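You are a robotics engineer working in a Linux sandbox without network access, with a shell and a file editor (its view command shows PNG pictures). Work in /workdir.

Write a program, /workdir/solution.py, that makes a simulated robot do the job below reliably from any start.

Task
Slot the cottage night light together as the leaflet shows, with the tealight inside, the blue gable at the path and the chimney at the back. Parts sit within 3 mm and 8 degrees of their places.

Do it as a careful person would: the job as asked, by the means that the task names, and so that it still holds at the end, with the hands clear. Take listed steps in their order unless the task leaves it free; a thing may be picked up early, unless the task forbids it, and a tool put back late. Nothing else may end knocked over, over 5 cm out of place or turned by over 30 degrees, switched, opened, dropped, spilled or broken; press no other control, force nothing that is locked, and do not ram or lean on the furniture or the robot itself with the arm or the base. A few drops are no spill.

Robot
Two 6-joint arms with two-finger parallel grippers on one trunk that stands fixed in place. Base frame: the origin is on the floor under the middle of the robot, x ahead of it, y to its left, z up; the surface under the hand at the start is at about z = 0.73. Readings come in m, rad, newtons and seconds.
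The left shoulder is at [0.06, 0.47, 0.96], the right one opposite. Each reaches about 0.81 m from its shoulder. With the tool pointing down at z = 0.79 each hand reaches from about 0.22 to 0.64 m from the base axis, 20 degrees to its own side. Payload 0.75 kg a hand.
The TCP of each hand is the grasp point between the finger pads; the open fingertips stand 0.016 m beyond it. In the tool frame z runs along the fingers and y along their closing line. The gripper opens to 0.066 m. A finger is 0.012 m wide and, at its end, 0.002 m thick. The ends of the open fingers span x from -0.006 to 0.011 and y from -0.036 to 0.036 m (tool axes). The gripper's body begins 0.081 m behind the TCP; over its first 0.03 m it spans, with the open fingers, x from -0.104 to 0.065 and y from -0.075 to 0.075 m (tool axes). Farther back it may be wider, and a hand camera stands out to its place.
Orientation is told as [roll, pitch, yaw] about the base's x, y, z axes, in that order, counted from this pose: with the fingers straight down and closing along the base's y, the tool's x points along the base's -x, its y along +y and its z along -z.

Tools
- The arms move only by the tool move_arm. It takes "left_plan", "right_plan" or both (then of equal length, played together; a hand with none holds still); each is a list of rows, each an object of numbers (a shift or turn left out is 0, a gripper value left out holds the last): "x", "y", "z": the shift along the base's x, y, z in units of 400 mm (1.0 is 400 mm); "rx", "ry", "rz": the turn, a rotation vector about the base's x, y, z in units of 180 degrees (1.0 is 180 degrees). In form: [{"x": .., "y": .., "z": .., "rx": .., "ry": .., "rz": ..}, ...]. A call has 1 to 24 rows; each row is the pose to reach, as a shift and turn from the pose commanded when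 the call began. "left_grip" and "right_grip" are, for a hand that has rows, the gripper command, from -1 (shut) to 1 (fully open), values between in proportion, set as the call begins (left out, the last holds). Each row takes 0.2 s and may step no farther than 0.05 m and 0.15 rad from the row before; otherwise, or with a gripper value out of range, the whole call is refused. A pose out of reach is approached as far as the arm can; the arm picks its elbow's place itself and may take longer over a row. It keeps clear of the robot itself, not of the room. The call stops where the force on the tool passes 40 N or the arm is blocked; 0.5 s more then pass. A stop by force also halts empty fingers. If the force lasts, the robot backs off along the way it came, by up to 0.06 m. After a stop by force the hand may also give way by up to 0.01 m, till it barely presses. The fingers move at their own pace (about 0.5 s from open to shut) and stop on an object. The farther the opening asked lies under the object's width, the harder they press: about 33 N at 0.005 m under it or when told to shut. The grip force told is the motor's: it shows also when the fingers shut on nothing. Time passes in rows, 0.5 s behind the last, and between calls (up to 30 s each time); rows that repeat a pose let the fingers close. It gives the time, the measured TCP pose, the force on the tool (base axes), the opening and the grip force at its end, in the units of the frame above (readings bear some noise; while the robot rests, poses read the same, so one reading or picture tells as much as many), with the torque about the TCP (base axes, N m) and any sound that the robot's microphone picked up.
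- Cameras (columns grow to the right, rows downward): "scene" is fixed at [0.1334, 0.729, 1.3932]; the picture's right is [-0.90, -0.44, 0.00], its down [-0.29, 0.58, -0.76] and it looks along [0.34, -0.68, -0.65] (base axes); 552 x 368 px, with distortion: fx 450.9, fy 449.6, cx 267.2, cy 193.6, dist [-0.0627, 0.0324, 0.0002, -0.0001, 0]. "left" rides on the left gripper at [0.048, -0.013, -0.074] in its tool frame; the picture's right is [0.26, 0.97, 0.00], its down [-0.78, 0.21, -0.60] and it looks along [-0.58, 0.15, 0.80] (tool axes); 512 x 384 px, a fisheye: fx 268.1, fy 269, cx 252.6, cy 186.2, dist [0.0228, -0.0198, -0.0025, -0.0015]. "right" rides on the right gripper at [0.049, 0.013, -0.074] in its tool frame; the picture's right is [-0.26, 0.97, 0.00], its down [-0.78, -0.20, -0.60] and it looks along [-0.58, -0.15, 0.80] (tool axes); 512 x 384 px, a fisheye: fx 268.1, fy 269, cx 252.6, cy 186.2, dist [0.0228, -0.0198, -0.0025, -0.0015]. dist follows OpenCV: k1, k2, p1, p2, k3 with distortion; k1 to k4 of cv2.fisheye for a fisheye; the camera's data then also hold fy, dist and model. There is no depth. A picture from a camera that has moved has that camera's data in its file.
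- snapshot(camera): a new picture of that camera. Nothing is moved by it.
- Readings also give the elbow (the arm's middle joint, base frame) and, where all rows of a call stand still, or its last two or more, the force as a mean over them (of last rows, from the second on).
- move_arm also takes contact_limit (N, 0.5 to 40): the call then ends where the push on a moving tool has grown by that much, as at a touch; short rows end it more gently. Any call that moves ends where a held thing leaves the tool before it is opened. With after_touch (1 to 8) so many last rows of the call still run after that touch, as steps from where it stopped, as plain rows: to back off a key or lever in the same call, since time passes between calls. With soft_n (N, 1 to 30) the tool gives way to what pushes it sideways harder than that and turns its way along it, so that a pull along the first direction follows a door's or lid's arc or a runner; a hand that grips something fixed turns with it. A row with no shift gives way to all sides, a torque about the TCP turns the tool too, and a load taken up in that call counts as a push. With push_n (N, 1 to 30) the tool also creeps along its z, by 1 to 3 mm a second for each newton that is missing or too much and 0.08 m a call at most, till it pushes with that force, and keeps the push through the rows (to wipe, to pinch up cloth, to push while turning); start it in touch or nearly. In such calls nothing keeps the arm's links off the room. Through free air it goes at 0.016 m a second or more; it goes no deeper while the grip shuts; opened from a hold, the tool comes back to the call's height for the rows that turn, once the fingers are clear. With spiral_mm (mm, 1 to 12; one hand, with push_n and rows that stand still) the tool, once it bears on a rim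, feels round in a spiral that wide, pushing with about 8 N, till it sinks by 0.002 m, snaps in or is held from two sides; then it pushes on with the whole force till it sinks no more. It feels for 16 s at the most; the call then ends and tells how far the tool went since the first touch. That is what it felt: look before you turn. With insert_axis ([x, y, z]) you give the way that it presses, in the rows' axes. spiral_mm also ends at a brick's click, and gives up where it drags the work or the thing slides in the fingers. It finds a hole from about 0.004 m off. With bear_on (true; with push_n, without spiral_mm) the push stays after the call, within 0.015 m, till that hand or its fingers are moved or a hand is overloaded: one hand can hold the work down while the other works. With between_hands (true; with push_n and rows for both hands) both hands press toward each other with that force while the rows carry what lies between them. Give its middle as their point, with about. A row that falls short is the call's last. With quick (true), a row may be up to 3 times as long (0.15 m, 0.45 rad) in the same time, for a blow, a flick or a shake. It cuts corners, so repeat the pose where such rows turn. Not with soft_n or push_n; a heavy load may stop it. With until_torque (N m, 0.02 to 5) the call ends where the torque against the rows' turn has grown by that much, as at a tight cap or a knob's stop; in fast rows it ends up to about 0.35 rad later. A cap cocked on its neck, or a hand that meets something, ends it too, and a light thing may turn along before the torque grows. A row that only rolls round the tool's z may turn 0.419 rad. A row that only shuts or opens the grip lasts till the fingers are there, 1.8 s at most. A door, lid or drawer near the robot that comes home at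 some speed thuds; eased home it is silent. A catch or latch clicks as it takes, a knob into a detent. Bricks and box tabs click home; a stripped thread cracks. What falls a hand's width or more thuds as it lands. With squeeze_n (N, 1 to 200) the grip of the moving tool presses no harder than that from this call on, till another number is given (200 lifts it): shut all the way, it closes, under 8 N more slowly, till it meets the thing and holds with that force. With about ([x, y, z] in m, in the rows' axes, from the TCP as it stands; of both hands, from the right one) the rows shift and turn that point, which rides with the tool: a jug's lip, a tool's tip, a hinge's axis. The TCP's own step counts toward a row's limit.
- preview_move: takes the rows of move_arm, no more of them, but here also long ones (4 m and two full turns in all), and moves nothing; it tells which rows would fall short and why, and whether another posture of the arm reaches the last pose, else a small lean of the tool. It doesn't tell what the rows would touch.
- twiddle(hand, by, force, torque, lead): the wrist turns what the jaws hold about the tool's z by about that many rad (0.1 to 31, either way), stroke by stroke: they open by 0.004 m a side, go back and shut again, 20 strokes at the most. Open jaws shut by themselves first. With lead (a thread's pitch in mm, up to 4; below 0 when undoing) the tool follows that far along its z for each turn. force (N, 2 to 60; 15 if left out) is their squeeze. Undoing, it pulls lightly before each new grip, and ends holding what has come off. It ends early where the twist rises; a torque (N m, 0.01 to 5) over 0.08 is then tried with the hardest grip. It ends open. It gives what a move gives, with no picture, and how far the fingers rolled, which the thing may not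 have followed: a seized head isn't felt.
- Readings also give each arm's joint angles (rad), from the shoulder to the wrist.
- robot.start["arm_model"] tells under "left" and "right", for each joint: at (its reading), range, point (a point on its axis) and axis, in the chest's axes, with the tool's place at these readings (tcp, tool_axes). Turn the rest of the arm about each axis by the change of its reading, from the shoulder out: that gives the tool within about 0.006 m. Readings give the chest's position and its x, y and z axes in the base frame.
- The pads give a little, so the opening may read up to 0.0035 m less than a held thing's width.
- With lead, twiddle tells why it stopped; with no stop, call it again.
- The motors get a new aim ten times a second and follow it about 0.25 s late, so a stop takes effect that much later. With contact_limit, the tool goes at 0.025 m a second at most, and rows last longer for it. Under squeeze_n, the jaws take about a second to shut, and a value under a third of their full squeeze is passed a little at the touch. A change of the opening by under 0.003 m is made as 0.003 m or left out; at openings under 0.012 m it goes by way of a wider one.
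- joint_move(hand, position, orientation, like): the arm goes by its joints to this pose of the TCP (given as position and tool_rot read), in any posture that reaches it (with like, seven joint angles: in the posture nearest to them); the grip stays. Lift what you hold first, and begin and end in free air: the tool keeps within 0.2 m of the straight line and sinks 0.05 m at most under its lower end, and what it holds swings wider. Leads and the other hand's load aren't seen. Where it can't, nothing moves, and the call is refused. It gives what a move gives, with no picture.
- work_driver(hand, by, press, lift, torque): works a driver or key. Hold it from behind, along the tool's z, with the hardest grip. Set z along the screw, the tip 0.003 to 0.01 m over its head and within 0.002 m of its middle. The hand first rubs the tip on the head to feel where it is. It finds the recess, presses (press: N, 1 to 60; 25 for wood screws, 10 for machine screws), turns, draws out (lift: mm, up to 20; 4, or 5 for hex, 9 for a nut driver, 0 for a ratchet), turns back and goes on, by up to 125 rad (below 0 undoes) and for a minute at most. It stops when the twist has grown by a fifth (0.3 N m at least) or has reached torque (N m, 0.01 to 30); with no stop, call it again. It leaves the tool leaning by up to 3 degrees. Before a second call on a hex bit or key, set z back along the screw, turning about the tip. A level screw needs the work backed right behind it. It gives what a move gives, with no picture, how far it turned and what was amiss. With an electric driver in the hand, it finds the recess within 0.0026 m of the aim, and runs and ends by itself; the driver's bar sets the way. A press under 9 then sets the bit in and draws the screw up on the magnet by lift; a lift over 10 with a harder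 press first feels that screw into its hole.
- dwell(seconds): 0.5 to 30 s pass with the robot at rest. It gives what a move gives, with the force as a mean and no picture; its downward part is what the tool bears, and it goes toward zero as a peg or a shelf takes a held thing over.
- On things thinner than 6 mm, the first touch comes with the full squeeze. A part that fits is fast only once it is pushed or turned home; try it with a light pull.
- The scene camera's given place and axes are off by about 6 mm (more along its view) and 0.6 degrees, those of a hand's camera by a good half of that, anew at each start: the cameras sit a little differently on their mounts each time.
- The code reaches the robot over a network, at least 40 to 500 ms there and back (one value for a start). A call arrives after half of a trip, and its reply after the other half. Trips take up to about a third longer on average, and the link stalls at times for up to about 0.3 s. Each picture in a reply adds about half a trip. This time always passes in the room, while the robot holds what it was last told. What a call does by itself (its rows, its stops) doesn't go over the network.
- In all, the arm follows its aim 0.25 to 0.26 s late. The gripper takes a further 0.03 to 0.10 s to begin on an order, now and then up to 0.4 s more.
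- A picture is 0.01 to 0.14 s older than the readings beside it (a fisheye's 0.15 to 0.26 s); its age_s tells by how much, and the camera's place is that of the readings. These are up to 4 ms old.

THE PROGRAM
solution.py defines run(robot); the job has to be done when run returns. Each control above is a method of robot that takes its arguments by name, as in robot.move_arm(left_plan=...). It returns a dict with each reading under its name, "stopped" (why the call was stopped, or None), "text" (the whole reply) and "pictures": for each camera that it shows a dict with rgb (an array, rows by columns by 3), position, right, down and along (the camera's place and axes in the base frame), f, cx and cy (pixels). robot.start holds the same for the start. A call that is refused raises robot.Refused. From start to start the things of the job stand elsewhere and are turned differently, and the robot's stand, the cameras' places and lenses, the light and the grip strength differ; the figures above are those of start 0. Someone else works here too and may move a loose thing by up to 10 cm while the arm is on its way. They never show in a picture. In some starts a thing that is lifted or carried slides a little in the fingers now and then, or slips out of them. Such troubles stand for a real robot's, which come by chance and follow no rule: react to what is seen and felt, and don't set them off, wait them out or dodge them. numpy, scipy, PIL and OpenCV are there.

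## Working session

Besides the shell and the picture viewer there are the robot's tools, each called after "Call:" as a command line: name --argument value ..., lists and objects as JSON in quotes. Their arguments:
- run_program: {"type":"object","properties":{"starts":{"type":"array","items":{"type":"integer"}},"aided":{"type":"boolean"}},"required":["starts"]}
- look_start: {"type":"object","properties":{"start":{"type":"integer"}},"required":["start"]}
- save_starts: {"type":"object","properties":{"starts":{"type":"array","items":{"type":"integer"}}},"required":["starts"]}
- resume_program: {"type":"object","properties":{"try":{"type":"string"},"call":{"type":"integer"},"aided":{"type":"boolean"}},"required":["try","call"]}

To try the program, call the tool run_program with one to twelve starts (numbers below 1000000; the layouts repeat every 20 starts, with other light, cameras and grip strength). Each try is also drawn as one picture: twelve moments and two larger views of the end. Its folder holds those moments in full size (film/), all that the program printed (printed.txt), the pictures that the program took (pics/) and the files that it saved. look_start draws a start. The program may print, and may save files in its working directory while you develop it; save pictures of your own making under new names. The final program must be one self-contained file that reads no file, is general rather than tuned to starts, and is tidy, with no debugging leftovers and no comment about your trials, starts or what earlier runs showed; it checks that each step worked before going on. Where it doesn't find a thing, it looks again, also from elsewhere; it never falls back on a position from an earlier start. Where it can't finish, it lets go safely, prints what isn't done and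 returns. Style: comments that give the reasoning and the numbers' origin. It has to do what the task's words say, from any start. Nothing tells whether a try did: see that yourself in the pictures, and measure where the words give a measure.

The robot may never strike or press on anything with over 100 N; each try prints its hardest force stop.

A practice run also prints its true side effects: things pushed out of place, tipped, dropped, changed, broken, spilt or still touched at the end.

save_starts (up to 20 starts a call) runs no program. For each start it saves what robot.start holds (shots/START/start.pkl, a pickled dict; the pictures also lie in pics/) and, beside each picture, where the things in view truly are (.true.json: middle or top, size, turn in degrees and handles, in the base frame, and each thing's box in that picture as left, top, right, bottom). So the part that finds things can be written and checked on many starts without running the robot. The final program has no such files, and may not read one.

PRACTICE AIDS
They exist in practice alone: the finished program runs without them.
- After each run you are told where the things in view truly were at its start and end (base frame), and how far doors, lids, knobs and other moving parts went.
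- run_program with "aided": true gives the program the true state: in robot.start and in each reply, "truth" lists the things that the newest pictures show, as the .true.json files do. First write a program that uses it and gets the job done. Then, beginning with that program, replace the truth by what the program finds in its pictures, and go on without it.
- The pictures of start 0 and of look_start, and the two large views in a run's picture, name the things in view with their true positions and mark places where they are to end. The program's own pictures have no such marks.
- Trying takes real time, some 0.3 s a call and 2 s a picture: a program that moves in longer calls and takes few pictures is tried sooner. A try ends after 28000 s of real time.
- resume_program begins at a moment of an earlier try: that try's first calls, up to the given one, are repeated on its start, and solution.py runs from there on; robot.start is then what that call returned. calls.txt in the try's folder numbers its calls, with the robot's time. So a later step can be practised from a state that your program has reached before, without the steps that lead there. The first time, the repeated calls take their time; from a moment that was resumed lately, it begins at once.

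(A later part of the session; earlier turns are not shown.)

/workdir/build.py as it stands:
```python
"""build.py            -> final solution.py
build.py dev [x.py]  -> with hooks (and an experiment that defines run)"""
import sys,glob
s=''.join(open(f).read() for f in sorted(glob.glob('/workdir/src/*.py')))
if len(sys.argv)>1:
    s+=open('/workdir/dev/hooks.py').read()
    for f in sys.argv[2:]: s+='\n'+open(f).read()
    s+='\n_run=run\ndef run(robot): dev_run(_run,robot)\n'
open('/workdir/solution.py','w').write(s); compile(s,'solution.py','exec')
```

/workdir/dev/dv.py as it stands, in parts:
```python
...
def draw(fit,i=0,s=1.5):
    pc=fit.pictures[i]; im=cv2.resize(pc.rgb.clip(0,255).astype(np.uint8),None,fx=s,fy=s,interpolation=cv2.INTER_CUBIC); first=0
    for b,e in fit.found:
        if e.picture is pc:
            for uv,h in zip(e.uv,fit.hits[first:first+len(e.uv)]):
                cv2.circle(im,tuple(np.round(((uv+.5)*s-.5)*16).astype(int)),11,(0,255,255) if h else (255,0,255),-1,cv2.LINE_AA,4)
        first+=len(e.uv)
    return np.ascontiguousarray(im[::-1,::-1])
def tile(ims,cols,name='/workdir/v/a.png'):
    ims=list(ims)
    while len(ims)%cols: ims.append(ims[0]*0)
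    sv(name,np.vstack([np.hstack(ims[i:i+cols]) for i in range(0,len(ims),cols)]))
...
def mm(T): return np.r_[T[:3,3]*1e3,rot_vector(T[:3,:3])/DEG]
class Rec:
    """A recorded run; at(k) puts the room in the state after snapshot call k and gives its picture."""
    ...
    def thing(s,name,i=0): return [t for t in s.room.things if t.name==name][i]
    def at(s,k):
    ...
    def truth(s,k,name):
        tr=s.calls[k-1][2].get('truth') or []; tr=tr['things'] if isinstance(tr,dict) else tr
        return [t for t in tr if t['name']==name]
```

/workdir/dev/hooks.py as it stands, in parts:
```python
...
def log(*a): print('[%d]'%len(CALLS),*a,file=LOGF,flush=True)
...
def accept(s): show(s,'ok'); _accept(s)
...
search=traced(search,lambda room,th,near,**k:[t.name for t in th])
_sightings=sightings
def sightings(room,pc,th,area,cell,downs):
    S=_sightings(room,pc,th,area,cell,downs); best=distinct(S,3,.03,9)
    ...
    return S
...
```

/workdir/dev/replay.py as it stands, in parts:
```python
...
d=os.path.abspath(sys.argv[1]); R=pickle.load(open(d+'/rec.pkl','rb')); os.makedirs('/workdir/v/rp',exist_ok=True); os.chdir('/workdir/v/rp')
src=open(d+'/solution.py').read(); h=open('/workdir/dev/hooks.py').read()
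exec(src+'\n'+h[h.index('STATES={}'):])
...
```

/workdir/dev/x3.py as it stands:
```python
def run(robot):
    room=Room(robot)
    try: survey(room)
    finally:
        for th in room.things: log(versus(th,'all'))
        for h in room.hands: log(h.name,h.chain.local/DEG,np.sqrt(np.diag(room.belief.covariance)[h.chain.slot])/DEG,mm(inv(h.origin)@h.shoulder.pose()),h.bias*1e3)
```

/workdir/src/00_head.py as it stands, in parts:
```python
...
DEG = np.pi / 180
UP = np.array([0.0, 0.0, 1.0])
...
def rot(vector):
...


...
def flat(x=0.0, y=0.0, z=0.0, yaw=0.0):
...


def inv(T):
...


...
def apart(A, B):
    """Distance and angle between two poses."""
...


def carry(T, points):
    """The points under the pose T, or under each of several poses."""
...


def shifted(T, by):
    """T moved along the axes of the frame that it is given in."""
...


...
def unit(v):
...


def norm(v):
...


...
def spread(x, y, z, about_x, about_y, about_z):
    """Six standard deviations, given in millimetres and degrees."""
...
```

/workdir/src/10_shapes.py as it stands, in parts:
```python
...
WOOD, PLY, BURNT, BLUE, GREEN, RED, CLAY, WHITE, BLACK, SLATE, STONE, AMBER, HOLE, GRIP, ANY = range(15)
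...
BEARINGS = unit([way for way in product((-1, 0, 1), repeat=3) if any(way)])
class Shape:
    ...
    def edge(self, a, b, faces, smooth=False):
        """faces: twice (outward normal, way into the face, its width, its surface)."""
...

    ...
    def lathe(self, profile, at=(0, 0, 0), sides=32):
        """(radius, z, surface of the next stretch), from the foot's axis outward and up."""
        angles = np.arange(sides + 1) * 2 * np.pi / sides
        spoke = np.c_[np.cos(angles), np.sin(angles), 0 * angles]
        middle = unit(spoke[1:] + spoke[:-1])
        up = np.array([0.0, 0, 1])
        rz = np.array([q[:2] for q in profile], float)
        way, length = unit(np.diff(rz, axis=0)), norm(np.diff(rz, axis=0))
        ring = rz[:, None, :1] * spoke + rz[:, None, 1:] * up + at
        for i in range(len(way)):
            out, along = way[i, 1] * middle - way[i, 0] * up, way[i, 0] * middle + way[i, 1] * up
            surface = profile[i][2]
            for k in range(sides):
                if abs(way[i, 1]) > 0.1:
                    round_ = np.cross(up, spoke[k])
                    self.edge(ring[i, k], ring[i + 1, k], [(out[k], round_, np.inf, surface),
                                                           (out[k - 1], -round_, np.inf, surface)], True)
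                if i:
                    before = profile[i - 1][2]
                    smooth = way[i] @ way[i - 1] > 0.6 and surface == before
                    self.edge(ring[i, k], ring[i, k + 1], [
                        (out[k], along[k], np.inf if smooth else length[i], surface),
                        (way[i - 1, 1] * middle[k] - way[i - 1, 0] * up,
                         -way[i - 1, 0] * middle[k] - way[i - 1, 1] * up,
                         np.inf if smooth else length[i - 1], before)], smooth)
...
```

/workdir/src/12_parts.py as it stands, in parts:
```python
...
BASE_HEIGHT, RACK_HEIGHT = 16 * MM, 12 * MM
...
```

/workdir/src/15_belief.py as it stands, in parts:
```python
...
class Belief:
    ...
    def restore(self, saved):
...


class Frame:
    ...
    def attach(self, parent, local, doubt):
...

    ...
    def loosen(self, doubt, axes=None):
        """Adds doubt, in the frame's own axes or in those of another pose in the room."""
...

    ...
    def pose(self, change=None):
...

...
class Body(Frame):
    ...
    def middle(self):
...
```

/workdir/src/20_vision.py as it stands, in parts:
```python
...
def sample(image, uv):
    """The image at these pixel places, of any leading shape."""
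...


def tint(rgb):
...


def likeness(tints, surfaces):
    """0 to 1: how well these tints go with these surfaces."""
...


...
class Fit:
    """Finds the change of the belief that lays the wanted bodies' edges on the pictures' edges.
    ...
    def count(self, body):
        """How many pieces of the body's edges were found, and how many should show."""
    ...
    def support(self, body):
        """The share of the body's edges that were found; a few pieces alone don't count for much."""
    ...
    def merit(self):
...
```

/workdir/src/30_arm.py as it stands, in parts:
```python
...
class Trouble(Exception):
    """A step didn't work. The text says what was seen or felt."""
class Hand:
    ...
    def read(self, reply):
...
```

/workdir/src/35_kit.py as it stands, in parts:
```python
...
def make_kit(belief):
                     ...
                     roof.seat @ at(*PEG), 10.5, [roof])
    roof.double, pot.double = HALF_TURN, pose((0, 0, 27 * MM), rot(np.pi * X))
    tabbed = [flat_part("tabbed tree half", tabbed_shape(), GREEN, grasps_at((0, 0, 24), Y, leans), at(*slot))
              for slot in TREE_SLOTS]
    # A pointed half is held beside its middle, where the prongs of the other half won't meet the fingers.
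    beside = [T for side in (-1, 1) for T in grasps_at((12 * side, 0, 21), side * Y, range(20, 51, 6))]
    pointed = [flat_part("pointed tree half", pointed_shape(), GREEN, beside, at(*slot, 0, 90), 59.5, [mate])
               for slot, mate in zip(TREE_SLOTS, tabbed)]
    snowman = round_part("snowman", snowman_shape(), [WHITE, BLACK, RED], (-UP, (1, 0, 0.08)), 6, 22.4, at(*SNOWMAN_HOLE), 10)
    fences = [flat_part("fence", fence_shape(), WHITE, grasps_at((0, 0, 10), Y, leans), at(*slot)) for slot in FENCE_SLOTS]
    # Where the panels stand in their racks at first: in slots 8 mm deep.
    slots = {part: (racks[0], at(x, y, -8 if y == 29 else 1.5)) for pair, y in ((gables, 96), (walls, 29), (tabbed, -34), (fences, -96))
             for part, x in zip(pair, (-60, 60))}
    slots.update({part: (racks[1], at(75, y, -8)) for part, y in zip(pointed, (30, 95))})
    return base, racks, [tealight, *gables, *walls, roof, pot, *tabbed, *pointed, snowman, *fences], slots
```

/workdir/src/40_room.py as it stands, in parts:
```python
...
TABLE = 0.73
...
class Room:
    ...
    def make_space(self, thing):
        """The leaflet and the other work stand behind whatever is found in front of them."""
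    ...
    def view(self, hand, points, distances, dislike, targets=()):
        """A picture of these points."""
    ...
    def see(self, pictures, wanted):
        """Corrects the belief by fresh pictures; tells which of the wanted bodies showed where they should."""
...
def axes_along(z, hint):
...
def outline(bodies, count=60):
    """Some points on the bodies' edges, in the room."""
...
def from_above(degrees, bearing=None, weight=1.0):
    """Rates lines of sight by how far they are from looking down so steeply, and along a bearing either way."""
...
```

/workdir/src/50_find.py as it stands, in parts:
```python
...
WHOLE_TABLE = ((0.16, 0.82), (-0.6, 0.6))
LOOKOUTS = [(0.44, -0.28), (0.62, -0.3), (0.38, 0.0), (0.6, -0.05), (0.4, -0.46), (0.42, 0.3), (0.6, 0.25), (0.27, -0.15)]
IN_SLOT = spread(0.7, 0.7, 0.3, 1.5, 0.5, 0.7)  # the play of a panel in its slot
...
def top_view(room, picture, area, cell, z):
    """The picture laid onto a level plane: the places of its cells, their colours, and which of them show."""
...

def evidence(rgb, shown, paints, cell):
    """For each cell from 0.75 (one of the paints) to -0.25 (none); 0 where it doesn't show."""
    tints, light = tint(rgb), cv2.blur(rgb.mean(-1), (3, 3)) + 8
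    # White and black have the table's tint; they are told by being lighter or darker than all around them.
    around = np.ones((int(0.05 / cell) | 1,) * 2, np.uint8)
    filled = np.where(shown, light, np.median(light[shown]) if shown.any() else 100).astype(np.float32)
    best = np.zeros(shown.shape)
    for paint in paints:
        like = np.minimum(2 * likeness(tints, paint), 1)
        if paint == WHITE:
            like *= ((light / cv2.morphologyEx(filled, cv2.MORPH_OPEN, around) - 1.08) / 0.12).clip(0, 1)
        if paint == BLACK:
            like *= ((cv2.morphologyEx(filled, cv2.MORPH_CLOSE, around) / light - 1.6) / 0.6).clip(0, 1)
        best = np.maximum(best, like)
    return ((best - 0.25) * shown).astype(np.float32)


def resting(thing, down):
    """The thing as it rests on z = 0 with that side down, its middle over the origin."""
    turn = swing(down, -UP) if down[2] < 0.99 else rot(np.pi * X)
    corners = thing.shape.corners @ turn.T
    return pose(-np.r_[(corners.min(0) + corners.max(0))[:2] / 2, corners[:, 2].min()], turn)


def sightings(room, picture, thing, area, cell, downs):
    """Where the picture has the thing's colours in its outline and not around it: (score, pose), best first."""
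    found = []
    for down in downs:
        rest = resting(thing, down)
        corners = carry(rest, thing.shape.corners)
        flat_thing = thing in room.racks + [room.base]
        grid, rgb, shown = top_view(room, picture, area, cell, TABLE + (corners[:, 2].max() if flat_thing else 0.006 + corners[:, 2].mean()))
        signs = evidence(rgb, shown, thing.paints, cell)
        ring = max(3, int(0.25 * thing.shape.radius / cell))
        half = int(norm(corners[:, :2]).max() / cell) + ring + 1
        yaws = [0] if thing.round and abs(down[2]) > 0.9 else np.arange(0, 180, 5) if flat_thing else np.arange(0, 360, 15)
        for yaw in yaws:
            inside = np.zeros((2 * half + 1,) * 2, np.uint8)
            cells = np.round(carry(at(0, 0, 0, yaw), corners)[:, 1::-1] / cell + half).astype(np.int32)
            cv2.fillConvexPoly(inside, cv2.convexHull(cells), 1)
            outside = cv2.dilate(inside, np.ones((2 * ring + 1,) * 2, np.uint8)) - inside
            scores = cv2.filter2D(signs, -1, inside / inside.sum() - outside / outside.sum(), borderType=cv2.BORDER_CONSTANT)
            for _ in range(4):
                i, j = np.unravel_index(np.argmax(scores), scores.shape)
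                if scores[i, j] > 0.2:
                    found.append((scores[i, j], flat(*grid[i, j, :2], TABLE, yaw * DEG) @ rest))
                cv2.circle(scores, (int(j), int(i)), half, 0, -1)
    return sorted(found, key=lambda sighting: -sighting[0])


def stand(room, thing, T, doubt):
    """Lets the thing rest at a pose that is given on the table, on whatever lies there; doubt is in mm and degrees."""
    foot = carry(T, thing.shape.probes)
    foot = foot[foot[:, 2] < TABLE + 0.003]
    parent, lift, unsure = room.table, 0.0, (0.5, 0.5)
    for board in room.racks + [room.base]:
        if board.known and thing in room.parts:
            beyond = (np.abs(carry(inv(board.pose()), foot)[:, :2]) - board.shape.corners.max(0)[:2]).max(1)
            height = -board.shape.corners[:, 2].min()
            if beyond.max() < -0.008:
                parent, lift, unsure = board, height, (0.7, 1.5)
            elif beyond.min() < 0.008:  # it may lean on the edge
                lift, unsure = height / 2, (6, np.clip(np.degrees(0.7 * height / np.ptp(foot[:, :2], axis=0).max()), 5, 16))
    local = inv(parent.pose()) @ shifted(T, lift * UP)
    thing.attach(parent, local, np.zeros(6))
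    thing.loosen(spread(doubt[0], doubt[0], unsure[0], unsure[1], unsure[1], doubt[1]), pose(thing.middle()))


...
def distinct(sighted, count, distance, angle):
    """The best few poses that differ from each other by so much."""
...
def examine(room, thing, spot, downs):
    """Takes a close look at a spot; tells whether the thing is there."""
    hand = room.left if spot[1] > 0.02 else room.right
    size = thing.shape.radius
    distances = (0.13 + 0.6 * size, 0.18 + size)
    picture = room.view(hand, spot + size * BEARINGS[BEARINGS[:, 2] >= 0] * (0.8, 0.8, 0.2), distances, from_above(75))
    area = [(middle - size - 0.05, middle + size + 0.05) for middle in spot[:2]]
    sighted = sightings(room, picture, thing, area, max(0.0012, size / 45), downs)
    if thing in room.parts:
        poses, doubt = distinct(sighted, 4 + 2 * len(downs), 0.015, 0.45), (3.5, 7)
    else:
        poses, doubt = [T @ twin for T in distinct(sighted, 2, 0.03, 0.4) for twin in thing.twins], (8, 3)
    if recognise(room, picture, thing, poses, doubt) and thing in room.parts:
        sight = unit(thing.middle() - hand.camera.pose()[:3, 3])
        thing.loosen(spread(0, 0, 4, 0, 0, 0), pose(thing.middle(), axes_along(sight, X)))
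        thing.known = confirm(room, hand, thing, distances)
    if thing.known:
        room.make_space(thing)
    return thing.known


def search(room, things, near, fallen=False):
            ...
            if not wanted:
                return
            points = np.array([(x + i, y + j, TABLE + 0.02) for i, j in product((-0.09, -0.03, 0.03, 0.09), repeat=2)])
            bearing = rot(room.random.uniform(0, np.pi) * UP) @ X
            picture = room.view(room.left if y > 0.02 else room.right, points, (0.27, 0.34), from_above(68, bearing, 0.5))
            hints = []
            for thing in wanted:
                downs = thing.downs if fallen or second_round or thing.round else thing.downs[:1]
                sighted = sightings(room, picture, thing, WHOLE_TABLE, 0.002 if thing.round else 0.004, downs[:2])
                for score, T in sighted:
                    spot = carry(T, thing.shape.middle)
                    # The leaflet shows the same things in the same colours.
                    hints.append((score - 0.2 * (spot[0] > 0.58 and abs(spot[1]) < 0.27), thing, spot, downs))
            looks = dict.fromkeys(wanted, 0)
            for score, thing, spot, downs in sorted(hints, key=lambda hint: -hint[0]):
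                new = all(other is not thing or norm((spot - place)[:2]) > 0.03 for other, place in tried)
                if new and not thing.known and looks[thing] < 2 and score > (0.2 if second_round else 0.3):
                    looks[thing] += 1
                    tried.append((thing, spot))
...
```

```bash
cd /workdir; cat > dev/s2.py <<'EOF'
from dv import *
r=Rec('011'); room=r.room; ims=[]
for k,name in ((87,'chimney pot'),(71,'tealight'),(89,'tealight')):
    pc=r.at(k); th=r.thing(name); print(k,r.truth(k,{'tealight':'battery tealight'}.get(name,name)))
    spot={87:(.428,-.476),71:(.32,-.268),89:(.27,-.304)}[k]; size=th.shape.radius
    area = [(middle - size - 0.05, middle + size + 0.05) for middle in spot[:2]]
    S=sightings(room,pc,th,area,.0012,th.downs); P=distinct(S,10,.015,.45)
    best=None
    for T in P:
        stand(room,th,T,(3.5,7)); f=Fit([pc],[th]); print('  %.2f'%[s for s,U in S if U is T][0],mm(T),th.parent is room.table,'sup %.2f n %d merit %.1f'%(f.support(th),f.count(th)[1],f.merit()))
        if best is None or f.merit()>best.merit(): best=f
    im=draw(best,0,4); uv=best.found[0][1].uv.mean(0); c=(np.array([511,383])-uv)*4
    ims.append(im[int(c[1])-230:int(c[1])+230,int(c[0])-230:int(c[0])+230])
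tile(ims,3)
EOF
python dev/s2.py
```

```text
87 [{'name': 'chimney pot', 'centre': [0.432, -0.474, 0.739], 'size': [0.021, 0.021, 0.027], 'yaw': -1.0, 'tilt': 86, 'foot_top_z': [0.725, 0.754]}]
  0.78 [ 428.04 -463.64  738.77   65.9    65.9   -71.38] True sup 0.41 n 74 merit -11.2
  0.76 [ 426.84 -490.69  738.77  -65.9    65.9    71.38] True sup 0.21 n 42 merit -23.2
  0.64 [ 420.07 -488.88  738.77  -44.39   76.89   48.08] True sup 0.21 n 67 merit -38.2
  0.63 [ 433.6  -464.25  738.77   86.46   49.92  -93.66] True sup 0.21 n 74 merit -43.0
  0.63 [ 426.84 -472.36  757.    180.      0.      0.  ] True sup 0.26 n 60 merit -27.4
  0.61 [ 434.8  -488.88  738.77  -86.46   49.92   93.66] True sup 0.15 n 74 merit -50.7
  0.60 [ 421.27 -464.25  738.77   44.39   76.89  -48.08] True sup 0.19 n 73 merit -45.2
  0.60 [ 426.84 -474.76  730.      0.      0.      0.  ] True sup 0.18 n 58 merit -36.9
  0.49 [ 413.92 -483.93  738.77  -22.32   83.31   24.18] True sup 0.10 n 72 merit -58.2
  0.48 [ 438.55 -469.2   738.77  105.5    28.27 -114.27] True sup 0.06 n 63 merit -56.0
71 [{'name': 'battery tealight', 'centre': [0.316, -0.272, 0.762], 'size': [0.038, 0.038, 0.041], 'yaw': 110.0, 'tilt': 0, 'foot_top_z': [0.742, 0.783]}]
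  0.88 [ 317.99 -278.31  759.7  -140.78   58.31   58.31] False sup 0.62 n 86 merit 20.5
  0.88 [ 306.09 -266.41  759.7    52.38  126.46  -21.7 ] False sup 0.52 n 84 merit 7.0
  0.86 [ 320.16 -275.74  759.7  -159.83   21.04   66.2 ] False sup 0.63 n 84 merit 21.9
  0.86 [ 306.09 -278.31  759.7   -52.38  126.46   21.7 ] False sup 0.43 n 86 merit -10.0
  0.86 [ 302.71 -270.19  759.7    17.65  134.05   -7.31] False sup 0.43 n 81 merit -7.9
  0.86 [ 317.99 -266.41  759.7   140.78   58.31  -58.31] False sup 0.51 n 87 merit 2.4
  0.86 [ 312.04 -263.95  759.7   100.84  100.84  -41.77] False sup 0.45 n 82 merit -7.6
  0.86 [ 312.04 -280.78  759.7  -100.84  100.84   41.77] False sup 0.60 n 88 merit 21.6
  0.85 [ 303.91 -275.74  759.7   -17.65  134.05    7.31] False sup 0.43 n 83 merit -8.8
  0.85 [ 320.16 -270.19  759.7   159.83   21.04  -66.2 ] False sup 0.64 n 88 merit 27.9
89 [{'name': 'battery tealight', 'centre': [0.316, -0.272, 0.762], 'size': [0.038, 0.038, 0.041], 'yaw': 110.0, 'tilt': 0, 'foot_top_z': [0.742, 0.783]}]
  0.77 [ 310.09 -274.71  759.7   -52.38  126.46   21.7 ] False sup 0.58 n 78 merit 16.8
  0.77 [ 321.99 -262.81  759.7   140.78   58.31  -58.31] False sup 0.35 n 82 merit -22.5
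  0.76 [ 307.91 -265.39  759.7    17.65  134.05   -7.31] False sup 0.38 n 79 merit -19.8
  0.76 [ 324.16 -265.39  759.7   159.83   21.04  -66.2 ] False sup 0.34 n 82 merit -24.4
  0.75 [ 324.16 -269.74  759.7  -159.83   21.04   66.2 ] False sup 0.34 n 81 merit -24.4
  0.75 [ 310.09 -262.81  759.7    52.38  126.46  -21.7 ] False sup 0.25 n 82 merit -40.4
  0.74 [ 321.99 -274.71  759.7  -140.78   58.31   58.31] False sup 0.35 n 78 merit -22.5
  0.74 [ 318.21 -260.64  759.7   115.36   88.52  -47.78] False sup 0.37 n 83 merit -20.6
  0.74 [ 312.66 -276.89  759.7   -85.39  111.28   35.37] False sup 0.65 n 83 merit 28.9
  0.74 [ 318.21 -276.89  759.7  -115.36   88.52   47.78] False sup 0.40 n 88 merit -16.0
```

View /workdir/v/a.png

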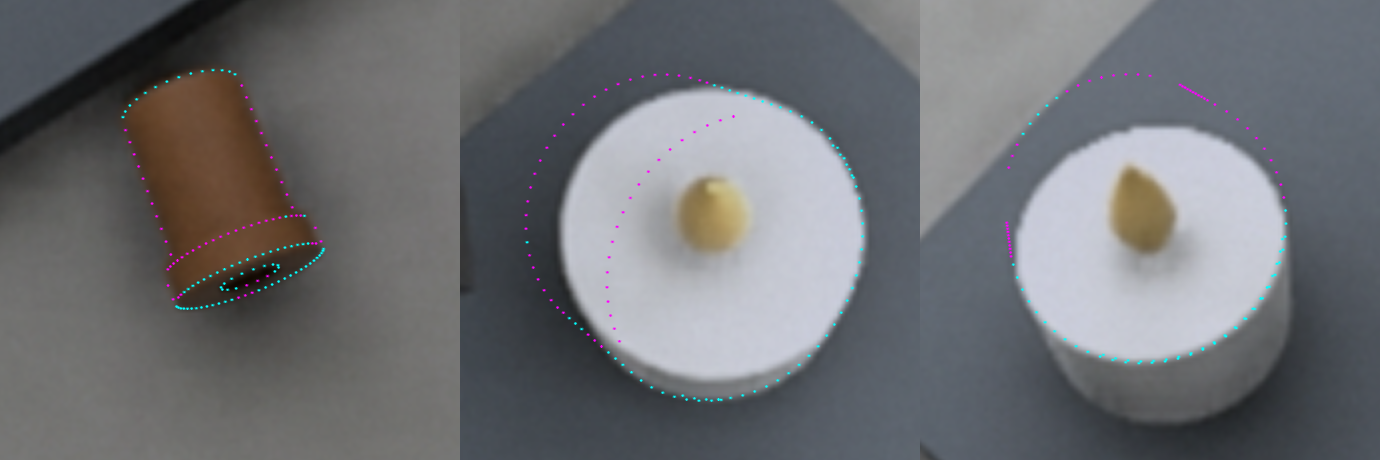

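```bash
cd /workdir; cat > dev/s3.py <<'EOF'
from dv import *
r=Rec('011'); room=r.room; ims=[]
pc=r.at(87); th=r.thing('chimney pot'); area=[(.36,.5),(-.54,-.4)]
S=sightings(room,pc,th,area,.0012,th.downs); stand(room,th,S[0][1],(3.5,7)); f=Fit([pc],[th]); e=f.found[0][1]
k=np.nonzero(th.shape.smooth[e.index])[0]
for i in k[::3]:
    line=e.uv[i]+np.arange(-4,5)[:,None]*e.across[i]
    c=sample(pc.rgb,line[None])[0]
    print(e.offsets[i],e.scores[i],e.surfaces[i],' '.join('%d/%d/%d'%tuple(x) for x in c))
EOF
python dev/s3.py
```

```text
[ 2.53 -0.22 -2.25] [0.06 0.03 0.  ] [ 6 14] 86/85/85 85/84/82 85/81/79 86/77/71 83/65/55 81/57/40 85/57/36 90/59/38 92/61/39
[-0.21 -3.75 -2.25] [0.03 0.   0.  ] [ 6 14] 90/87/88 90/87/88 92/87/87 90/81/77 83/68/58 78/57/42 79/54/36 84/55/36 87/58/36
[-0.1  -3.25 -2.25] [0.03 0.   0.  ] [ 6 14] 83/81/81 82/81/79 83/79/77 84/75/71 82/66/56 80/58/43 81/56/36 83/56/35 86/58/36
[ 3.63  0.14 -2.25] [0.09 0.03 0.  ] [ 6 14] 81/79/81 79/78/78 78/75/73 80/73/70 79/65/56 75/55/42 76/52/35 80/54/34 85/56/35
[ 2.37 -0.1  -2.25] [0.06 0.03 0.  ] [ 6 14] 70/68/68 71/69/70 70/68/67 73/66/62 72/59/49 74/54/39 77/53/35 82/55/35 86/57/36
[-0.27 -3.75 -2.25] [0.02 0.   0.  ] [ 6 14] 74/73/73 72/71/71 72/70/68 73/66/61 74/60/50 77/56/41 81/56/36 84/57/35 85/56/35
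[ 3.42  0.2  -2.25] [0.1  0.03 0.  ] [ 6 14] 73/72/72 72/72/71 73/69/67 73/66/62 74/60/51 73/53/40 75/51/33 78/52/32 82/55/33
[ 2.45 -0.37 -2.25] [0.09 0.03 0.  ] [ 6 14] 76/74/74 75/72/70 74/69/64 76/65/58 76/58/46 76/52/37 79/52/34 84/56/35 86/57/36
[ 3.54  0.53 -3.61] [0.07 0.03 0.  ] [ 6 14] 86/86/84 85/84/83 85/83/82 85/79/76 81/72/64 77/61/49 75/53/38 78/52/34 82/55/35
```

```bash
cd /workdir; python - <<'EOF'
import re
p='src/10_shapes.py'; s=open(p).read()
s=s.replace("""                    round_ = np.cross(up, spoke[k])
                    self.edge(ring[i, k], ring[i + 1, k], [(out[k], round_, np.inf, surface),
                                                           (out[k - 1], -round_, np.inf, surface)], True)""",
"""                    self.edge(ring[i, k], ring[i + 1, k], [(out[k], chord[k], np.inf, surface),
                                                           (out[k - 1], -chord[k - 1], np.inf, surface)], True)""")
s=s.replace("""        middle = unit(spoke[1:] + spoke[:-1])
""","""        middle, chord = unit(spoke[1:] + spoke[:-1]), unit(spoke[1:] - spoke[:-1])
""")
open(p,'w').write(s)
p='src/50_find.py'; s=open(p).read()
a=s.index('def evidence'); b=s.index('def resting')
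s=s[:a]+'''def evidence(rgb, shown, paint, cell):
    """0 to 1 for each cell: whether it shows this paint."""
    like = np.minimum(2 * likeness(tint(rgb), paint), 1)
    # White and black have the table's tint; they are told by being lighter or darker than all around them.
    light = cv2.blur(rgb.mean(-1), (3, 3)) + 8
    around = np.ones((int(0.05 / cell) | 1,) * 2, np.uint8)
    filled = np.where(shown, light, np.median(light[shown]) if shown.any() else 100).astype(np.float32)
    if paint == WHITE:
        like *= ((light / cv2.morphologyEx(filled, cv2.MORPH_OPEN, around) - 1.08) / 0.12).clip(0, 1)
    if paint == BLACK:
        like *= ((cv2.morphologyEx(filled, cv2.MORPH_CLOSE, around) / light - 1.6) / 0.6).clip(0, 1)
    return (like * shown).astype(np.float32)


'''+s[b:]
a=s.index('def sightings'); b=s.index('def stand')
s=s[:a]+'''def sightings(room, picture, thing, area, cell, down):
    """Where the picture has the thing's paints in its outline and not around it: (score, pose), best first."""
    rest = resting(thing, down)
    corners = carry(rest, thing.shape.corners)
    board = thing not in room.parts
    grid, rgb, shown = top_view(room, picture, area, cell, TABLE + (corners[:, 2].max() if board else 0.006 + corners[:, 2].mean()))
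    paints = [evidence(rgb, shown, paint, cell) for paint in thing.paints]
    signs = np.max(paints, axis=0) - np.float32(0.25) * shown  # what doesn't show speaks neither for nor against
    # Much is white; a thing of several paints has to show a spot of each.
    spot, reach = (int(0.004 / cell) | 1,) * 2, np.ones((int(1.4 * thing.shape.radius / cell) | 1,) * 2)
    complete = np.min([cv2.dilate(cv2.blur(paint, spot), reach) for paint in paints], axis=0)
    ring = max(3, int(0.25 * thing.shape.radius / cell))
    half = int(norm(corners[:, :2]).max() / cell) + ring + 1
    found = []
    for yaw in [0] if thing.round and abs(down[2]) > 0.9 else np.arange(0, 180, 5) if board else np.arange(0, 360, 15):
        inside = np.zeros((2 * half + 1,) * 2, np.uint8)
        cells = np.round(carry(at(0, 0, 0, yaw), corners)[:, 1::-1] / cell + half).astype(np.int32)
        cv2.fillConvexPoly(inside, cv2.convexHull(cells), 1)
        outside = cv2.dilate(inside, np.ones((2 * ring + 1,) * 2, np.uint8)) - inside
        scores = cv2.filter2D(signs, -1, inside / inside.sum() - outside / outside.sum(), borderType=cv2.BORDER_CONSTANT)
        scores *= np.minimum(0.35 + complete, 1)
        for _ in range(4):
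            i, j = np.unravel_index(np.argmax(scores), scores.shape)
            if scores[i, j] > 0.2:
                found.append((scores[i, j], flat(*grid[i, j, :2], TABLE, yaw * DEG) @ rest))
            cv2.circle(scores, (int(j), int(i)), half, 0, -1)
    return sorted(found, key=lambda sighting: -sighting[0])


'''+s[b:]
s=s.replace('''    sighted = sightings(room, picture, thing, area, max(0.0012, size / 45), downs)
    if thing in room.parts:
        poses, doubt = distinct(sighted, 4 + 2 * len(downs), 0.015, 0.45), (3.5, 7)
    else:
        poses, doubt = [T @ twin for T in distinct(sighted, 2, 0.03, 0.4) for twin in thing.twins], (8, 3)
''','''    sighted = [sightings(room, picture, thing, area, max(0.0012, size / 45), down) for down in downs]
    if thing in room.parts:
        poses, doubt = [T for some in sighted for T in distinct(some, 4, 0.015, 0.45)], (3.5, 7)
    else:
        poses, doubt = [T @ twin for T in distinct(sighted[0], 2, 0.03, 0.4) for twin in thing.twins], (8, 3)
''')
s=s.replace('''                sighted = sightings(room, picture, thing, WHOLE_TABLE, 0.002 if thing.round else 0.004, downs[:2])
                for score, T in sighted:
''','''                cell = 0.002 if thing.round else 0.004
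                for score, T in [one for down in downs[:2] for one in sightings(room, picture, thing, WHOLE_TABLE, cell, down)]:
''')
open(p,'w').write(s)
EOF
cat > dev/s2.py <<'EOF'
from dv import *
r=Rec('011'); room=r.room; ims=[]
for k in (54,69,77,85,95,101,109,117):
    pc=r.at(k); out=str(k)
    for name in ('tealight','chimney pot','snowman'):
        th=r.thing(name); kn=th.known; th.known=False
        S=sorted([s for d in th.downs[:2] for s in sightings(room,pc,th,WHOLE_TABLE,.002,d)],key=lambda s:-s[0])
        out+=' | '+name[:4]+' '+' '.join('%.2f(%d,%d)'%([s for s,U in S if U is T][0],*T[:2,3]*1e3) for T in distinct(S,3,.04,9)); th.known=kn
    print(out)
for k,name in ((87,'chimney pot'),(71,'tealight'),(89,'tealight'),(56,'snowman')):
    pc=r.at(k); th=r.thing(name); print(k,r.truth(k,{'tealight':'battery tealight'}.get(name,name)))
    spot={87:(.428,-.476),71:(.32,-.268),89:(.27,-.304),56:(.37,-.412)}[k]; size=th.shape.radius
    area = [(middle - size - 0.05, middle + size + 0.05) for middle in spot[:2]]
    best=None
    for d in th.downs:
      S=sightings(room,pc,th,area,.0012,d); P=distinct(S,4,.015,.45); o=''
      for T in P:
        stand(room,th,T,(3.5,7)); f=Fit([pc],[th]); o+='  %.2f sup %.2f n %d merit %.1f |'%([s for s,U in S if U is T][0],f.support(th),f.count(th)[1],f.merit())
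        if best is None or f.merit()>best.merit(): best=f
      print(o)
    im=draw(best,0,4); uv=best.found[0][1].uv.mean(0); c=(np.array([511,383])-uv)*4
    ims.append(im[int(c[1])-190:int(c[1])+190,int(c[0])-190:int(c[0])+190])
tile(ims,4)
EOF
python dev/s2.py
```

```text
54 | teal 0.38(461,-205) 0.35(307,-260) 0.32(416,-198) | chim 0.25(468,-5) | snow 0.45(570,-317) 0.36(622,-340) 0.29(370,-411)
69 | teal 0.49(302,-278) 0.25(596,-476) 0.24(333,18) | chim  | snow 0.34(550,-379) 0.32(367,-416) 0.22(299,-376)
77 | teal 0.44(309,-266) 0.39(461,-207) 0.35(770,-110) | chim  | snow 0.47(694,-67) 0.45(722,-97) 0.37(714,-33)
85 | teal 0.61(319,-270) 0.41(436,-220) 0.31(385,-463) | chim 0.78(428,-462) 0.21(498,-147) | snow 0.35(584,-473) 0.28(368,-419) 0.23(362,164)
95 | teal 0.41(326,-286) | chim  | snow 0.22(299,-376) 0.22(344,292) 0.20(222,-186)
101 | teal 0.39(669,16) 0.39(675,-61) 0.29(433,-192) | chim  | snow 0.29(745,5) 0.29(736,-52) 0.21(690,233)
109 | teal 0.34(436,-171) 0.20(463,393) | chim 0.40(408,-41) 0.27(447,-22) | snow 0.22(427,-179)
117 | teal 0.29(659,122) 0.28(682,28) 0.26(762,-93) | chim 0.32(408,-33) 0.23(445,-23) | snow 0.50(714,-23) 0.38(720,-75) 0.29(760,-28)
87 [{'name': 'chimney pot', 'centre': [0.432, -0.474, 0.739], 'size': [0.021, 0.021, 0.027], 'yaw': -1.0, 'tilt': 86, 'foot_top_z': [0.725, 0.754]}]
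  0.60 sup 0.19 n 58 merit -35.4 |
  0.78 sup 0.73 n 74 merit 40.2 |  0.76 sup 0.61 n 41 merit 13.9 |  0.64 sup 0.21 n 67 merit -38.2 |  0.63 sup 0.21 n 74 merit -43.0 |
  0.63 sup 0.33 n 61 merit -18.9 |
71 [{'name': 'battery tealight', 'centre': [0.316, -0.272, 0.762], 'size': [0.038, 0.038, 0.041], 'yaw': 110.0, 'tilt': 0, 'foot_top_z': [0.742, 0.783]}]
  0.53 sup 0.94 n 88 merit 81.6 |  0.24 sup 0.22 n 58 merit -32.4 |
  0.72 sup 0.18 n 71 merit -44.4 |  0.72 sup 0.30 n 79 merit -29.3 |  0.72 sup 0.25 n 72 merit -34.7 |  0.71 sup 0.25 n 81 merit -39.9 |
  0.88 sup 0.63 n 86 merit 22.3 |  0.88 sup 0.53 n 84 merit 9.0 |  0.86 sup 0.62 n 84 merit 20.5 |  0.86 sup 0.41 n 86 merit -12.9 |
89 [{'name': 'battery tealight', 'centre': [0.316, -0.272, 0.762], 'size': [0.038, 0.038, 0.041], 'yaw': 110.0, 'tilt': 0, 'foot_top_z': [0.742, 0.783]}]
  0.54 sup 0.31 n 91 merit -33.0 |
  0.65 sup 0.36 n 82 merit -23.9 |  0.65 sup 0.27 n 75 merit -33.2 |  0.64 sup 0.37 n 80 merit -20.2 |  0.63 sup 0.46 n 83 merit -5.8 |
  0.77 sup 0.60 n 78 merit 18.7 |  0.77 sup 0.37 n 82 merit -19.7 |  0.76 sup 0.38 n 79 merit -18.2 |  0.76 sup 0.34 n 82 merit -25.2 |
56 []
  0.28 sup 0.77 n 87 merit 47.9 |  0.21 sup 0.17 n 77 merit -49.6 |
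```

View /workdir/v/a.png

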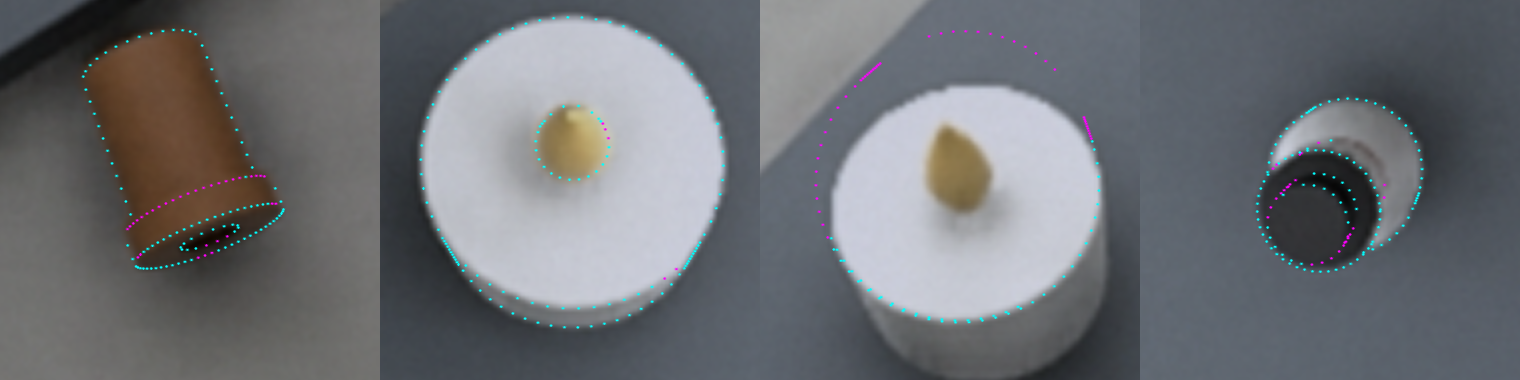

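```bash
cd /workdir; python - <<'EOF'
p='src/50_find.py'; s=open(p).read()
a=s.index('def sightings')
s=s[:a]+'''def sightings(room, picture, thing, down, spot=None):
    """Where the picture has the thing's paints in its outline and not around it: (score, pose), best first.

    The poses are those on the table; a part is taken to rest half a rack's height above it.
    Near a spot the outline is the one seen from the camera, elsewhere the one seen from above.
    """
    rest, size, eye = resting(thing, down), thing.shape.radius, picture.camera.pose()[:3, 3]
    board = thing not in room.parts
    corners = carry(rest, thing.shape.corners) + (0, 0, TABLE + (0 if board else RACK_HEIGHT / 2))
    z = corners[:, 2].max() if board else corners[:, 2].mean()
    if spot is None:
        area, cell, eye = WHOLE_TABLE, 0.002 if thing.round else 0.004, UP * eye[2]
    else:
        area, cell, eye = [(c - size - 0.04, c + size + 0.04) for c in spot[:2]], max(0.0012, size / 45), eye - spot * (1, 1, 0)
    grid, rgb, shown = top_view(room, picture, area, cell, z)
    paints = [evidence(rgb, shown, paint, cell) for paint in thing.paints]
    signs = np.max(paints, axis=0) - np.float32(0.25) * shown  # what doesn't show speaks neither for nor against
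    # Much is white; a thing of two paints has to show a speck of each.
    speck, reach = (int(0.004 / cell) | 1,) * 2, np.ones((int(1.4 * size / cell) | 1,) * 2)
    complete = np.min([cv2.dilate(cv2.blur(paint, speck), reach) for paint in paints], axis=0)
    ring = max(3, int(0.25 * size / cell))
    found = []
    for yaw in [0] if thing.round and abs(down[2]) > 0.9 else np.arange(0, 180, 5) if board else np.arange(0, 360, 15):
        rays = carry(at(0, 0, 0, yaw), corners) - eye
        cells = np.round((eye + rays * (z - eye[2]) / rays[:, 2:])[:, 1::-1] / cell).astype(np.int32)
        half = np.abs(cells).max() + ring + 1
        inside = cv2.fillConvexPoly(np.zeros((2 * half + 1,) * 2, np.uint8), cv2.convexHull(cells + half), 1)
        outside = cv2.dilate(inside, np.ones((2 * ring + 1,) * 2, np.uint8)) - inside
        scores = cv2.filter2D(signs, -1, inside / inside.sum() - outside / outside.sum(), borderType=cv2.BORDER_CONSTANT)
        scores *= np.minimum(0.35 + complete, 1)
        for _ in range(5 if spot is None else 2):
            i, j = np.unravel_index(np.argmax(scores), scores.shape)
            if scores[i, j] > 0.2:
                found.append((scores[i, j], flat(*grid[i, j, :2], TABLE, yaw * DEG) @ rest))
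            cv2.circle(scores, (int(j), int(i)), int(half), 0, -1)
    return sorted(found, key=lambda sighting: -sighting[0])


def distinct(sighted, count, distance, angle):
    """The best few poses that differ from each other by so much."""
    poses = []
    for _, T in sighted:
        if len(poses) < count and all(d > distance or a > angle for d, a in (apart(T, other) for other in poses)):
            poses.append(T)
    return poses


def stand(room, thing, T, eye):
    """Lets the thing rest on whatever lies where it was sighted from the eye."""
    if thing not in room.parts:
        thing.attach(room.table, inv(room.table.pose()) @ T, spread(8, 8, 0.5, 0.4, 0.4, 3))
        return
    foot = carry(T, thing.shape.probes)
    foot = foot[foot[:, 2] < TABLE + 0.003]
    parent, lift, unsure = room.table, 0.0, (0.5, 1)
    for board in room.racks + [room.base]:
        if board.known:
            beyond = (np.abs(carry(inv(board.pose()), foot)[:, :2]) - board.shape.corners.max(0)[:2]).max(1)
            height = -board.shape.corners[:, 2].min()
            if beyond.max() < -0.008:
                parent, lift, unsure = board, height, (0.7, 1.5)
            elif beyond.min() < 0.008:  # it may lean on the edge
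                lift, unsure = height / 2, (6, np.clip(np.degrees(0.7 * height / np.ptp(foot[:, :2], axis=0).max()), 5, 16))
    ray = eye - carry(T, thing.shape.middle)
    T = shifted(T, RACK_HEIGHT / 2 * UP + (lift - RACK_HEIGHT / 2) * ray / ray[2])
    thing.attach(parent, inv(parent.pose()) @ T, np.zeros(6))
    thing.loosen(spread(3.5, 3.5, unsure[0], unsure[1], unsure[1], 7), pose(thing.middle()))


def best_fit(room, picture, thing, spot, downs):
    """Tries the thing, a rack along with its panels, in the ways that it may lie near the spot; leaves it at the best."""
    panels = [part for part, (rack, _) in room.slots.items() if rack is thing]
    for part in panels:
        part.attach(thing, room.slots[part][1], IN_SLOT)
    poses = [T for down in downs for T in distinct(sightings(room, picture, thing, down, spot), 3, 0.015, 0.45)]
    if thing not in room.parts:
        poses = [T @ twin for T in poses[:2] for twin in thing.twins]
    eye, best, place = picture.camera.pose()[:3, 3], None, None
    for T, seed in product(poses, (0, 1)):
        stand(room, thing, T, eye)
        fit = Fit([picture], [thing] + panels, seed)
        if fit.count(thing)[1] > 12 and (best is None or fit.merit() > best.merit()):
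            best, place = fit, T
    if best:
        stand(room, thing, place, eye)
    return best


def confirm(room, hand, thing, distances):
    """Looks from the side: that shows how high the thing lies and, for roof and pot, which way round."""
    lead = 0.0
    for _ in range(4):
        bearing = rot(room.random.uniform(0, np.pi) * UP) @ X
        picture = room.view(hand, outline([thing]), distances, from_above(32 if thing.double is not None else 45, bearing), [thing])
        if thing.double is not None:
            saved, merits = room.belief.saved(), []
            for local in (thing.local, thing.local @ thing.double):
                thing.attach(thing.parent, local, spread(2, 2, 2, 3, 3, 3))
                merits.append(max(Fit([picture], [thing], seed).merit() for seed in (0, 1)))
            room.belief.restore(saved)
            lead += merits[0] - merits[1]
            if lead < 0:
                thing.attach(thing.parent, thing.local @ thing.double, spread(2, 2, 2, 3, 3, 3))
                lead = -lead
        if not room.see([picture], [thing]):
            return False
        if thing.double is None or lead > 14:  # the few edges that differ have all shown once
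            break
    return True


def examine(room, thing, spot, downs):
    """Takes a close look at a spot; tells whether the thing is there."""
    hand = room.left if spot[1] > 0.02 else room.right
    size = thing.shape.radius
    distances = (0.13 + 0.6 * size, 0.18 + size)
    picture = room.view(hand, spot + size * BEARINGS[BEARINGS[:, 2] >= 0] * (0.8, 0.8, 0.2), distances, from_above(75))
    fit = best_fit(room, picture, thing, spot, downs)
    if fit is None or fit.support(thing) < Fit.ENOUGH:
        return False
    fit.accept()
    for body in fit.wanted:
        body.known = True
    if thing in room.parts:
        sight = unit(thing.middle() - hand.camera.pose()[:3, 3])
        thing.loosen(spread(0, 0, 4, 0, 0, 0), pose(thing.middle(), axes_along(sight, X)))
        thing.known = confirm(room, hand, thing, distances)
    if thing.known:
        room.make_space(thing)
    return thing.known


def hints(room, picture, thing, downs):
    """Spots that may be the thing, each with a worth from 0 to 1."""
    sighted = sorted((one for down in downs[:2] for one in sightings(room, picture, thing, down)), key=lambda one: -one[0])
    spots = []
    for T in distinct(sighted, 5, 1.5 * thing.shape.radius, np.pi):
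        spot = carry(T, thing.shape.middle)
        fit = best_fit(room, picture, thing, spot, downs)
        if fit:
            spots.append((fit.support(thing), carry(thing.pose(fit.root @ fit.x), thing.shape.middle)))
    return spots


def search(room, things, near, fallen=False):
    """Finds things, beginning where they are expected. fallen lets them lie in any way from the first."""
    for thing in things:
        thing.known = False
    lookouts = [near[:2]] + sorted(LOOKOUTS, key=lambda spot: norm(np.subtract(spot, near[:2])))
    for second_round in (False, True):
        tried = []
        for x, y in lookouts:
            wanted = {thing: thing.downs if fallen or second_round or thing.round else thing.downs[:1]
                      for thing in things if not thing.known}
            if not wanted:
                return
            points = np.array([(x + i, y + j, TABLE + 0.02) for i, j in product((-0.09, -0.03, 0.03, 0.09), repeat=2)])
            bearing = rot(room.random.uniform(0, np.pi) * UP) @ X
            picture = room.view(room.left if y > 0.02 else room.right, points, (0.25, 0.32), from_above(68, bearing, 0.5))
            found = [(worth, spot, thing) for thing, downs in wanted.items() for worth, spot in hints(room, picture, thing, downs)]
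            for worth, spot, thing in sorted(found, key=lambda hint: -hint[0]):
                new = all(other is not thing or norm((spot - place)[:2]) > 0.03 for other, place in tried)
                if new and not thing.known and worth > (0.25 if second_round else 0.4):
                    tried.append((thing, spot))
                    examine(room, thing, spot, wanted[thing])
    missing = [thing.name for thing in things if not thing.known]
    if missing:
        raise Trouble("couldn't find the " + " and the ".join(missing))
'''
open(p,'w').write(s)
p='src/35_kit.py'; s=open(p).read()
s=s.replace("[WHITE, BLACK, RED]","[WHITE, BLACK]")
open(p,'w').write(s)
p='dev/hooks.py'; s=open(p).read()
a=s.index('_sightings=sightings'); b=s.index('NAMES=')
s=s[:a]+'''_hints=hints
def hints(room,pc,th,downs):
    S=_hints(room,pc,th,downs); log('  hints',th.name,' '.join('%.2f(%d,%d)'%(w,*p[:2]*1e3) for w,p in S)); return S
'''+s[b:]
open(p,'w').write(s)
EOF
cat > dev/s2.py <<'EOF'
from dv import *
r=Rec('011'); room=r.room; ims=[]
for k in (54,69,77,85,95,101,109,117,71,89,87):
    out=str(k); t=time.time()
    for name in ('tealight','chimney pot','snowman','roof'):
        pc=r.at(k); th=r.thing(name); th.known=False
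        out+=' | '+name[:4]+' '+' '.join('%.2f(%d,%d)'%(w,*p[:2]*1e3) for w,p in hints(room,pc,th,th.downs if th.round else th.downs[:1]))
    print(out,'%.1fs'%(time.time()-t))
for k,name in ((9,'base'),(32,'left rack'),(49,'right rack')):
    pc=r.at(k); th=r.thing(name); print(k,hints(room,pc,th,th.downs))
EOF
python dev/s2.py
```

```text
54 | teal 0.33(436,-196) 0.89(314,-271) 0.25(441,-185) 0.37(694,-522) 0.32(436,-195) | chim  | snow 0.77(369,-413) 0.37(581,-312) 0.59(516,190) 0.36(626,195) 0.43(623,191) | roof 0.95(619,-379) 7.0s
69 | teal 0.90(312,-273) 0.23(605,-458) 0.25(356,23) 0.29(446,-188) 0.20(619,-594) | chim  | snow 0.63(368,-410) 0.43(315,-283) 0.32(346,13) 0.39(315,-283) 0.37(542,-368) | roof 0.52(618,-388) 6.9s
77 | teal 0.73(308,-271) 0.28(462,-187) 0.41(759,-88) 0.34(452,-196) 0.39(635,-477) | chim  | snow 0.60(575,194) 0.51(110,-531) 0.32(177,-8) 0.70(354,-419) 0.30(160,3) | roof 0.66(618,-380) 6.7s
85 | teal 0.85(311,-271) 0.35(440,-205) 0.31(405,-466) 0.38(426,-204) 0.50(691,0) | chim 0.76(427,-476) 0.76(427,-476) | snow 0.75(368,-419) 0.44(377,187) 0.31(463,-434) | roof  7.0s
95 | teal 0.90(313,-274) | chim  | snow 0.33(233,-194) 0.32(286,-325) 0.32(234,-194) 0.15(212,-78) 0.34(279,-333) | roof  3.9s
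101 | teal 0.44(748,-35) 0.50(700,5) 0.32(449,-184) 0.51(697,4) 0.35(468,-174) | chim  | snow 0.34(579,193) 0.48(790,-83) | roof  6.2s
109 | teal 0.42(459,-167) | chim 0.49(408,-43) 0.31(404,-43) | snow 0.28(456,-181) 0.25(487,317) 0.30(368,291) 0.36(503,198) 0.28(333,199) | roof  4.7s
117 | teal 0.37(676,114) 0.44(776,-136) 0.43(688,-31) 0.19(719,179) | chim 0.36(417,-29) 0.35(417,-29) 0.35(417,-29) | snow 0.42(699,-72) 0.36(768,233) 0.37(737,-107) 0.40(690,-59) | roof  7.0s
71 | teal 0.95(313,-273) 0.24(426,-189) 0.25(434,-185) | chim  | snow 0.20(236,-223) 0.14(213,-125) 0.18(302,-290) 0.16(436,-188) 0.15(378,-127) | roof  6.1s
89 | teal 0.95(312,-274) 0.33(449,-192) 0.34(460,-201) 0.42(460,-186) | chim 0.42(464,-42) 0.42(464,-43) | snow 0.56(415,180) 0.31(320,-277) 0.46(406,182) 0.49(355,171) | roof  6.0s
87 | teal 0.30(418,-481) 0.32(413,-477) 0.26(456,-492) | chim 0.76(427,-476) 0.77(427,-476) | snow 0.25(483,-440) 0.26(464,-439) 0.32(438,-203) 0.16(464,-441) 0.33(423,-198) | roof  7.0s
9 [(np.float64(0.9784877164116935), array([ 0.46, -0.02,  0.74]))]
32 [(np.float64(0.8080215754094584), array([0.47, 0.32, 0.74]))]
49 [(np.float64(0.8125693761234526), array([ 0.42, -0.33,  0.74]))]
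```

```bash
cd /workdir; python - <<'EOF'
p='src/50_find.py'; s=open(p).read()
s=s.replace("worth > (0.25 if second_round else 0.4)","worth > (0.35 if second_round else 0.55)")
s=s.replace("""        spot = carry(T, thing.shape.middle)
        fit = best_fit(room, picture, thing, spot, downs)
        if fit:
""","""        spot = carry(T, thing.shape.middle)
        fit = norm(spot - picture.camera.pose()[:3, 3]) < 0.5 and best_fit(room, picture, thing, spot, downs)
        if fit:
""")
s=s.replace("""    if fit is None or fit.support(thing) < Fit.ENOUGH:
        return False""","""    if fit is None or fit.support(thing) < 0.6:  # the best of many tries needs more than an expected place does
        return False""")
open(p,'w').write(s)
EOF
python build.py dev dev/x3.py
```

```text
(no output)
```

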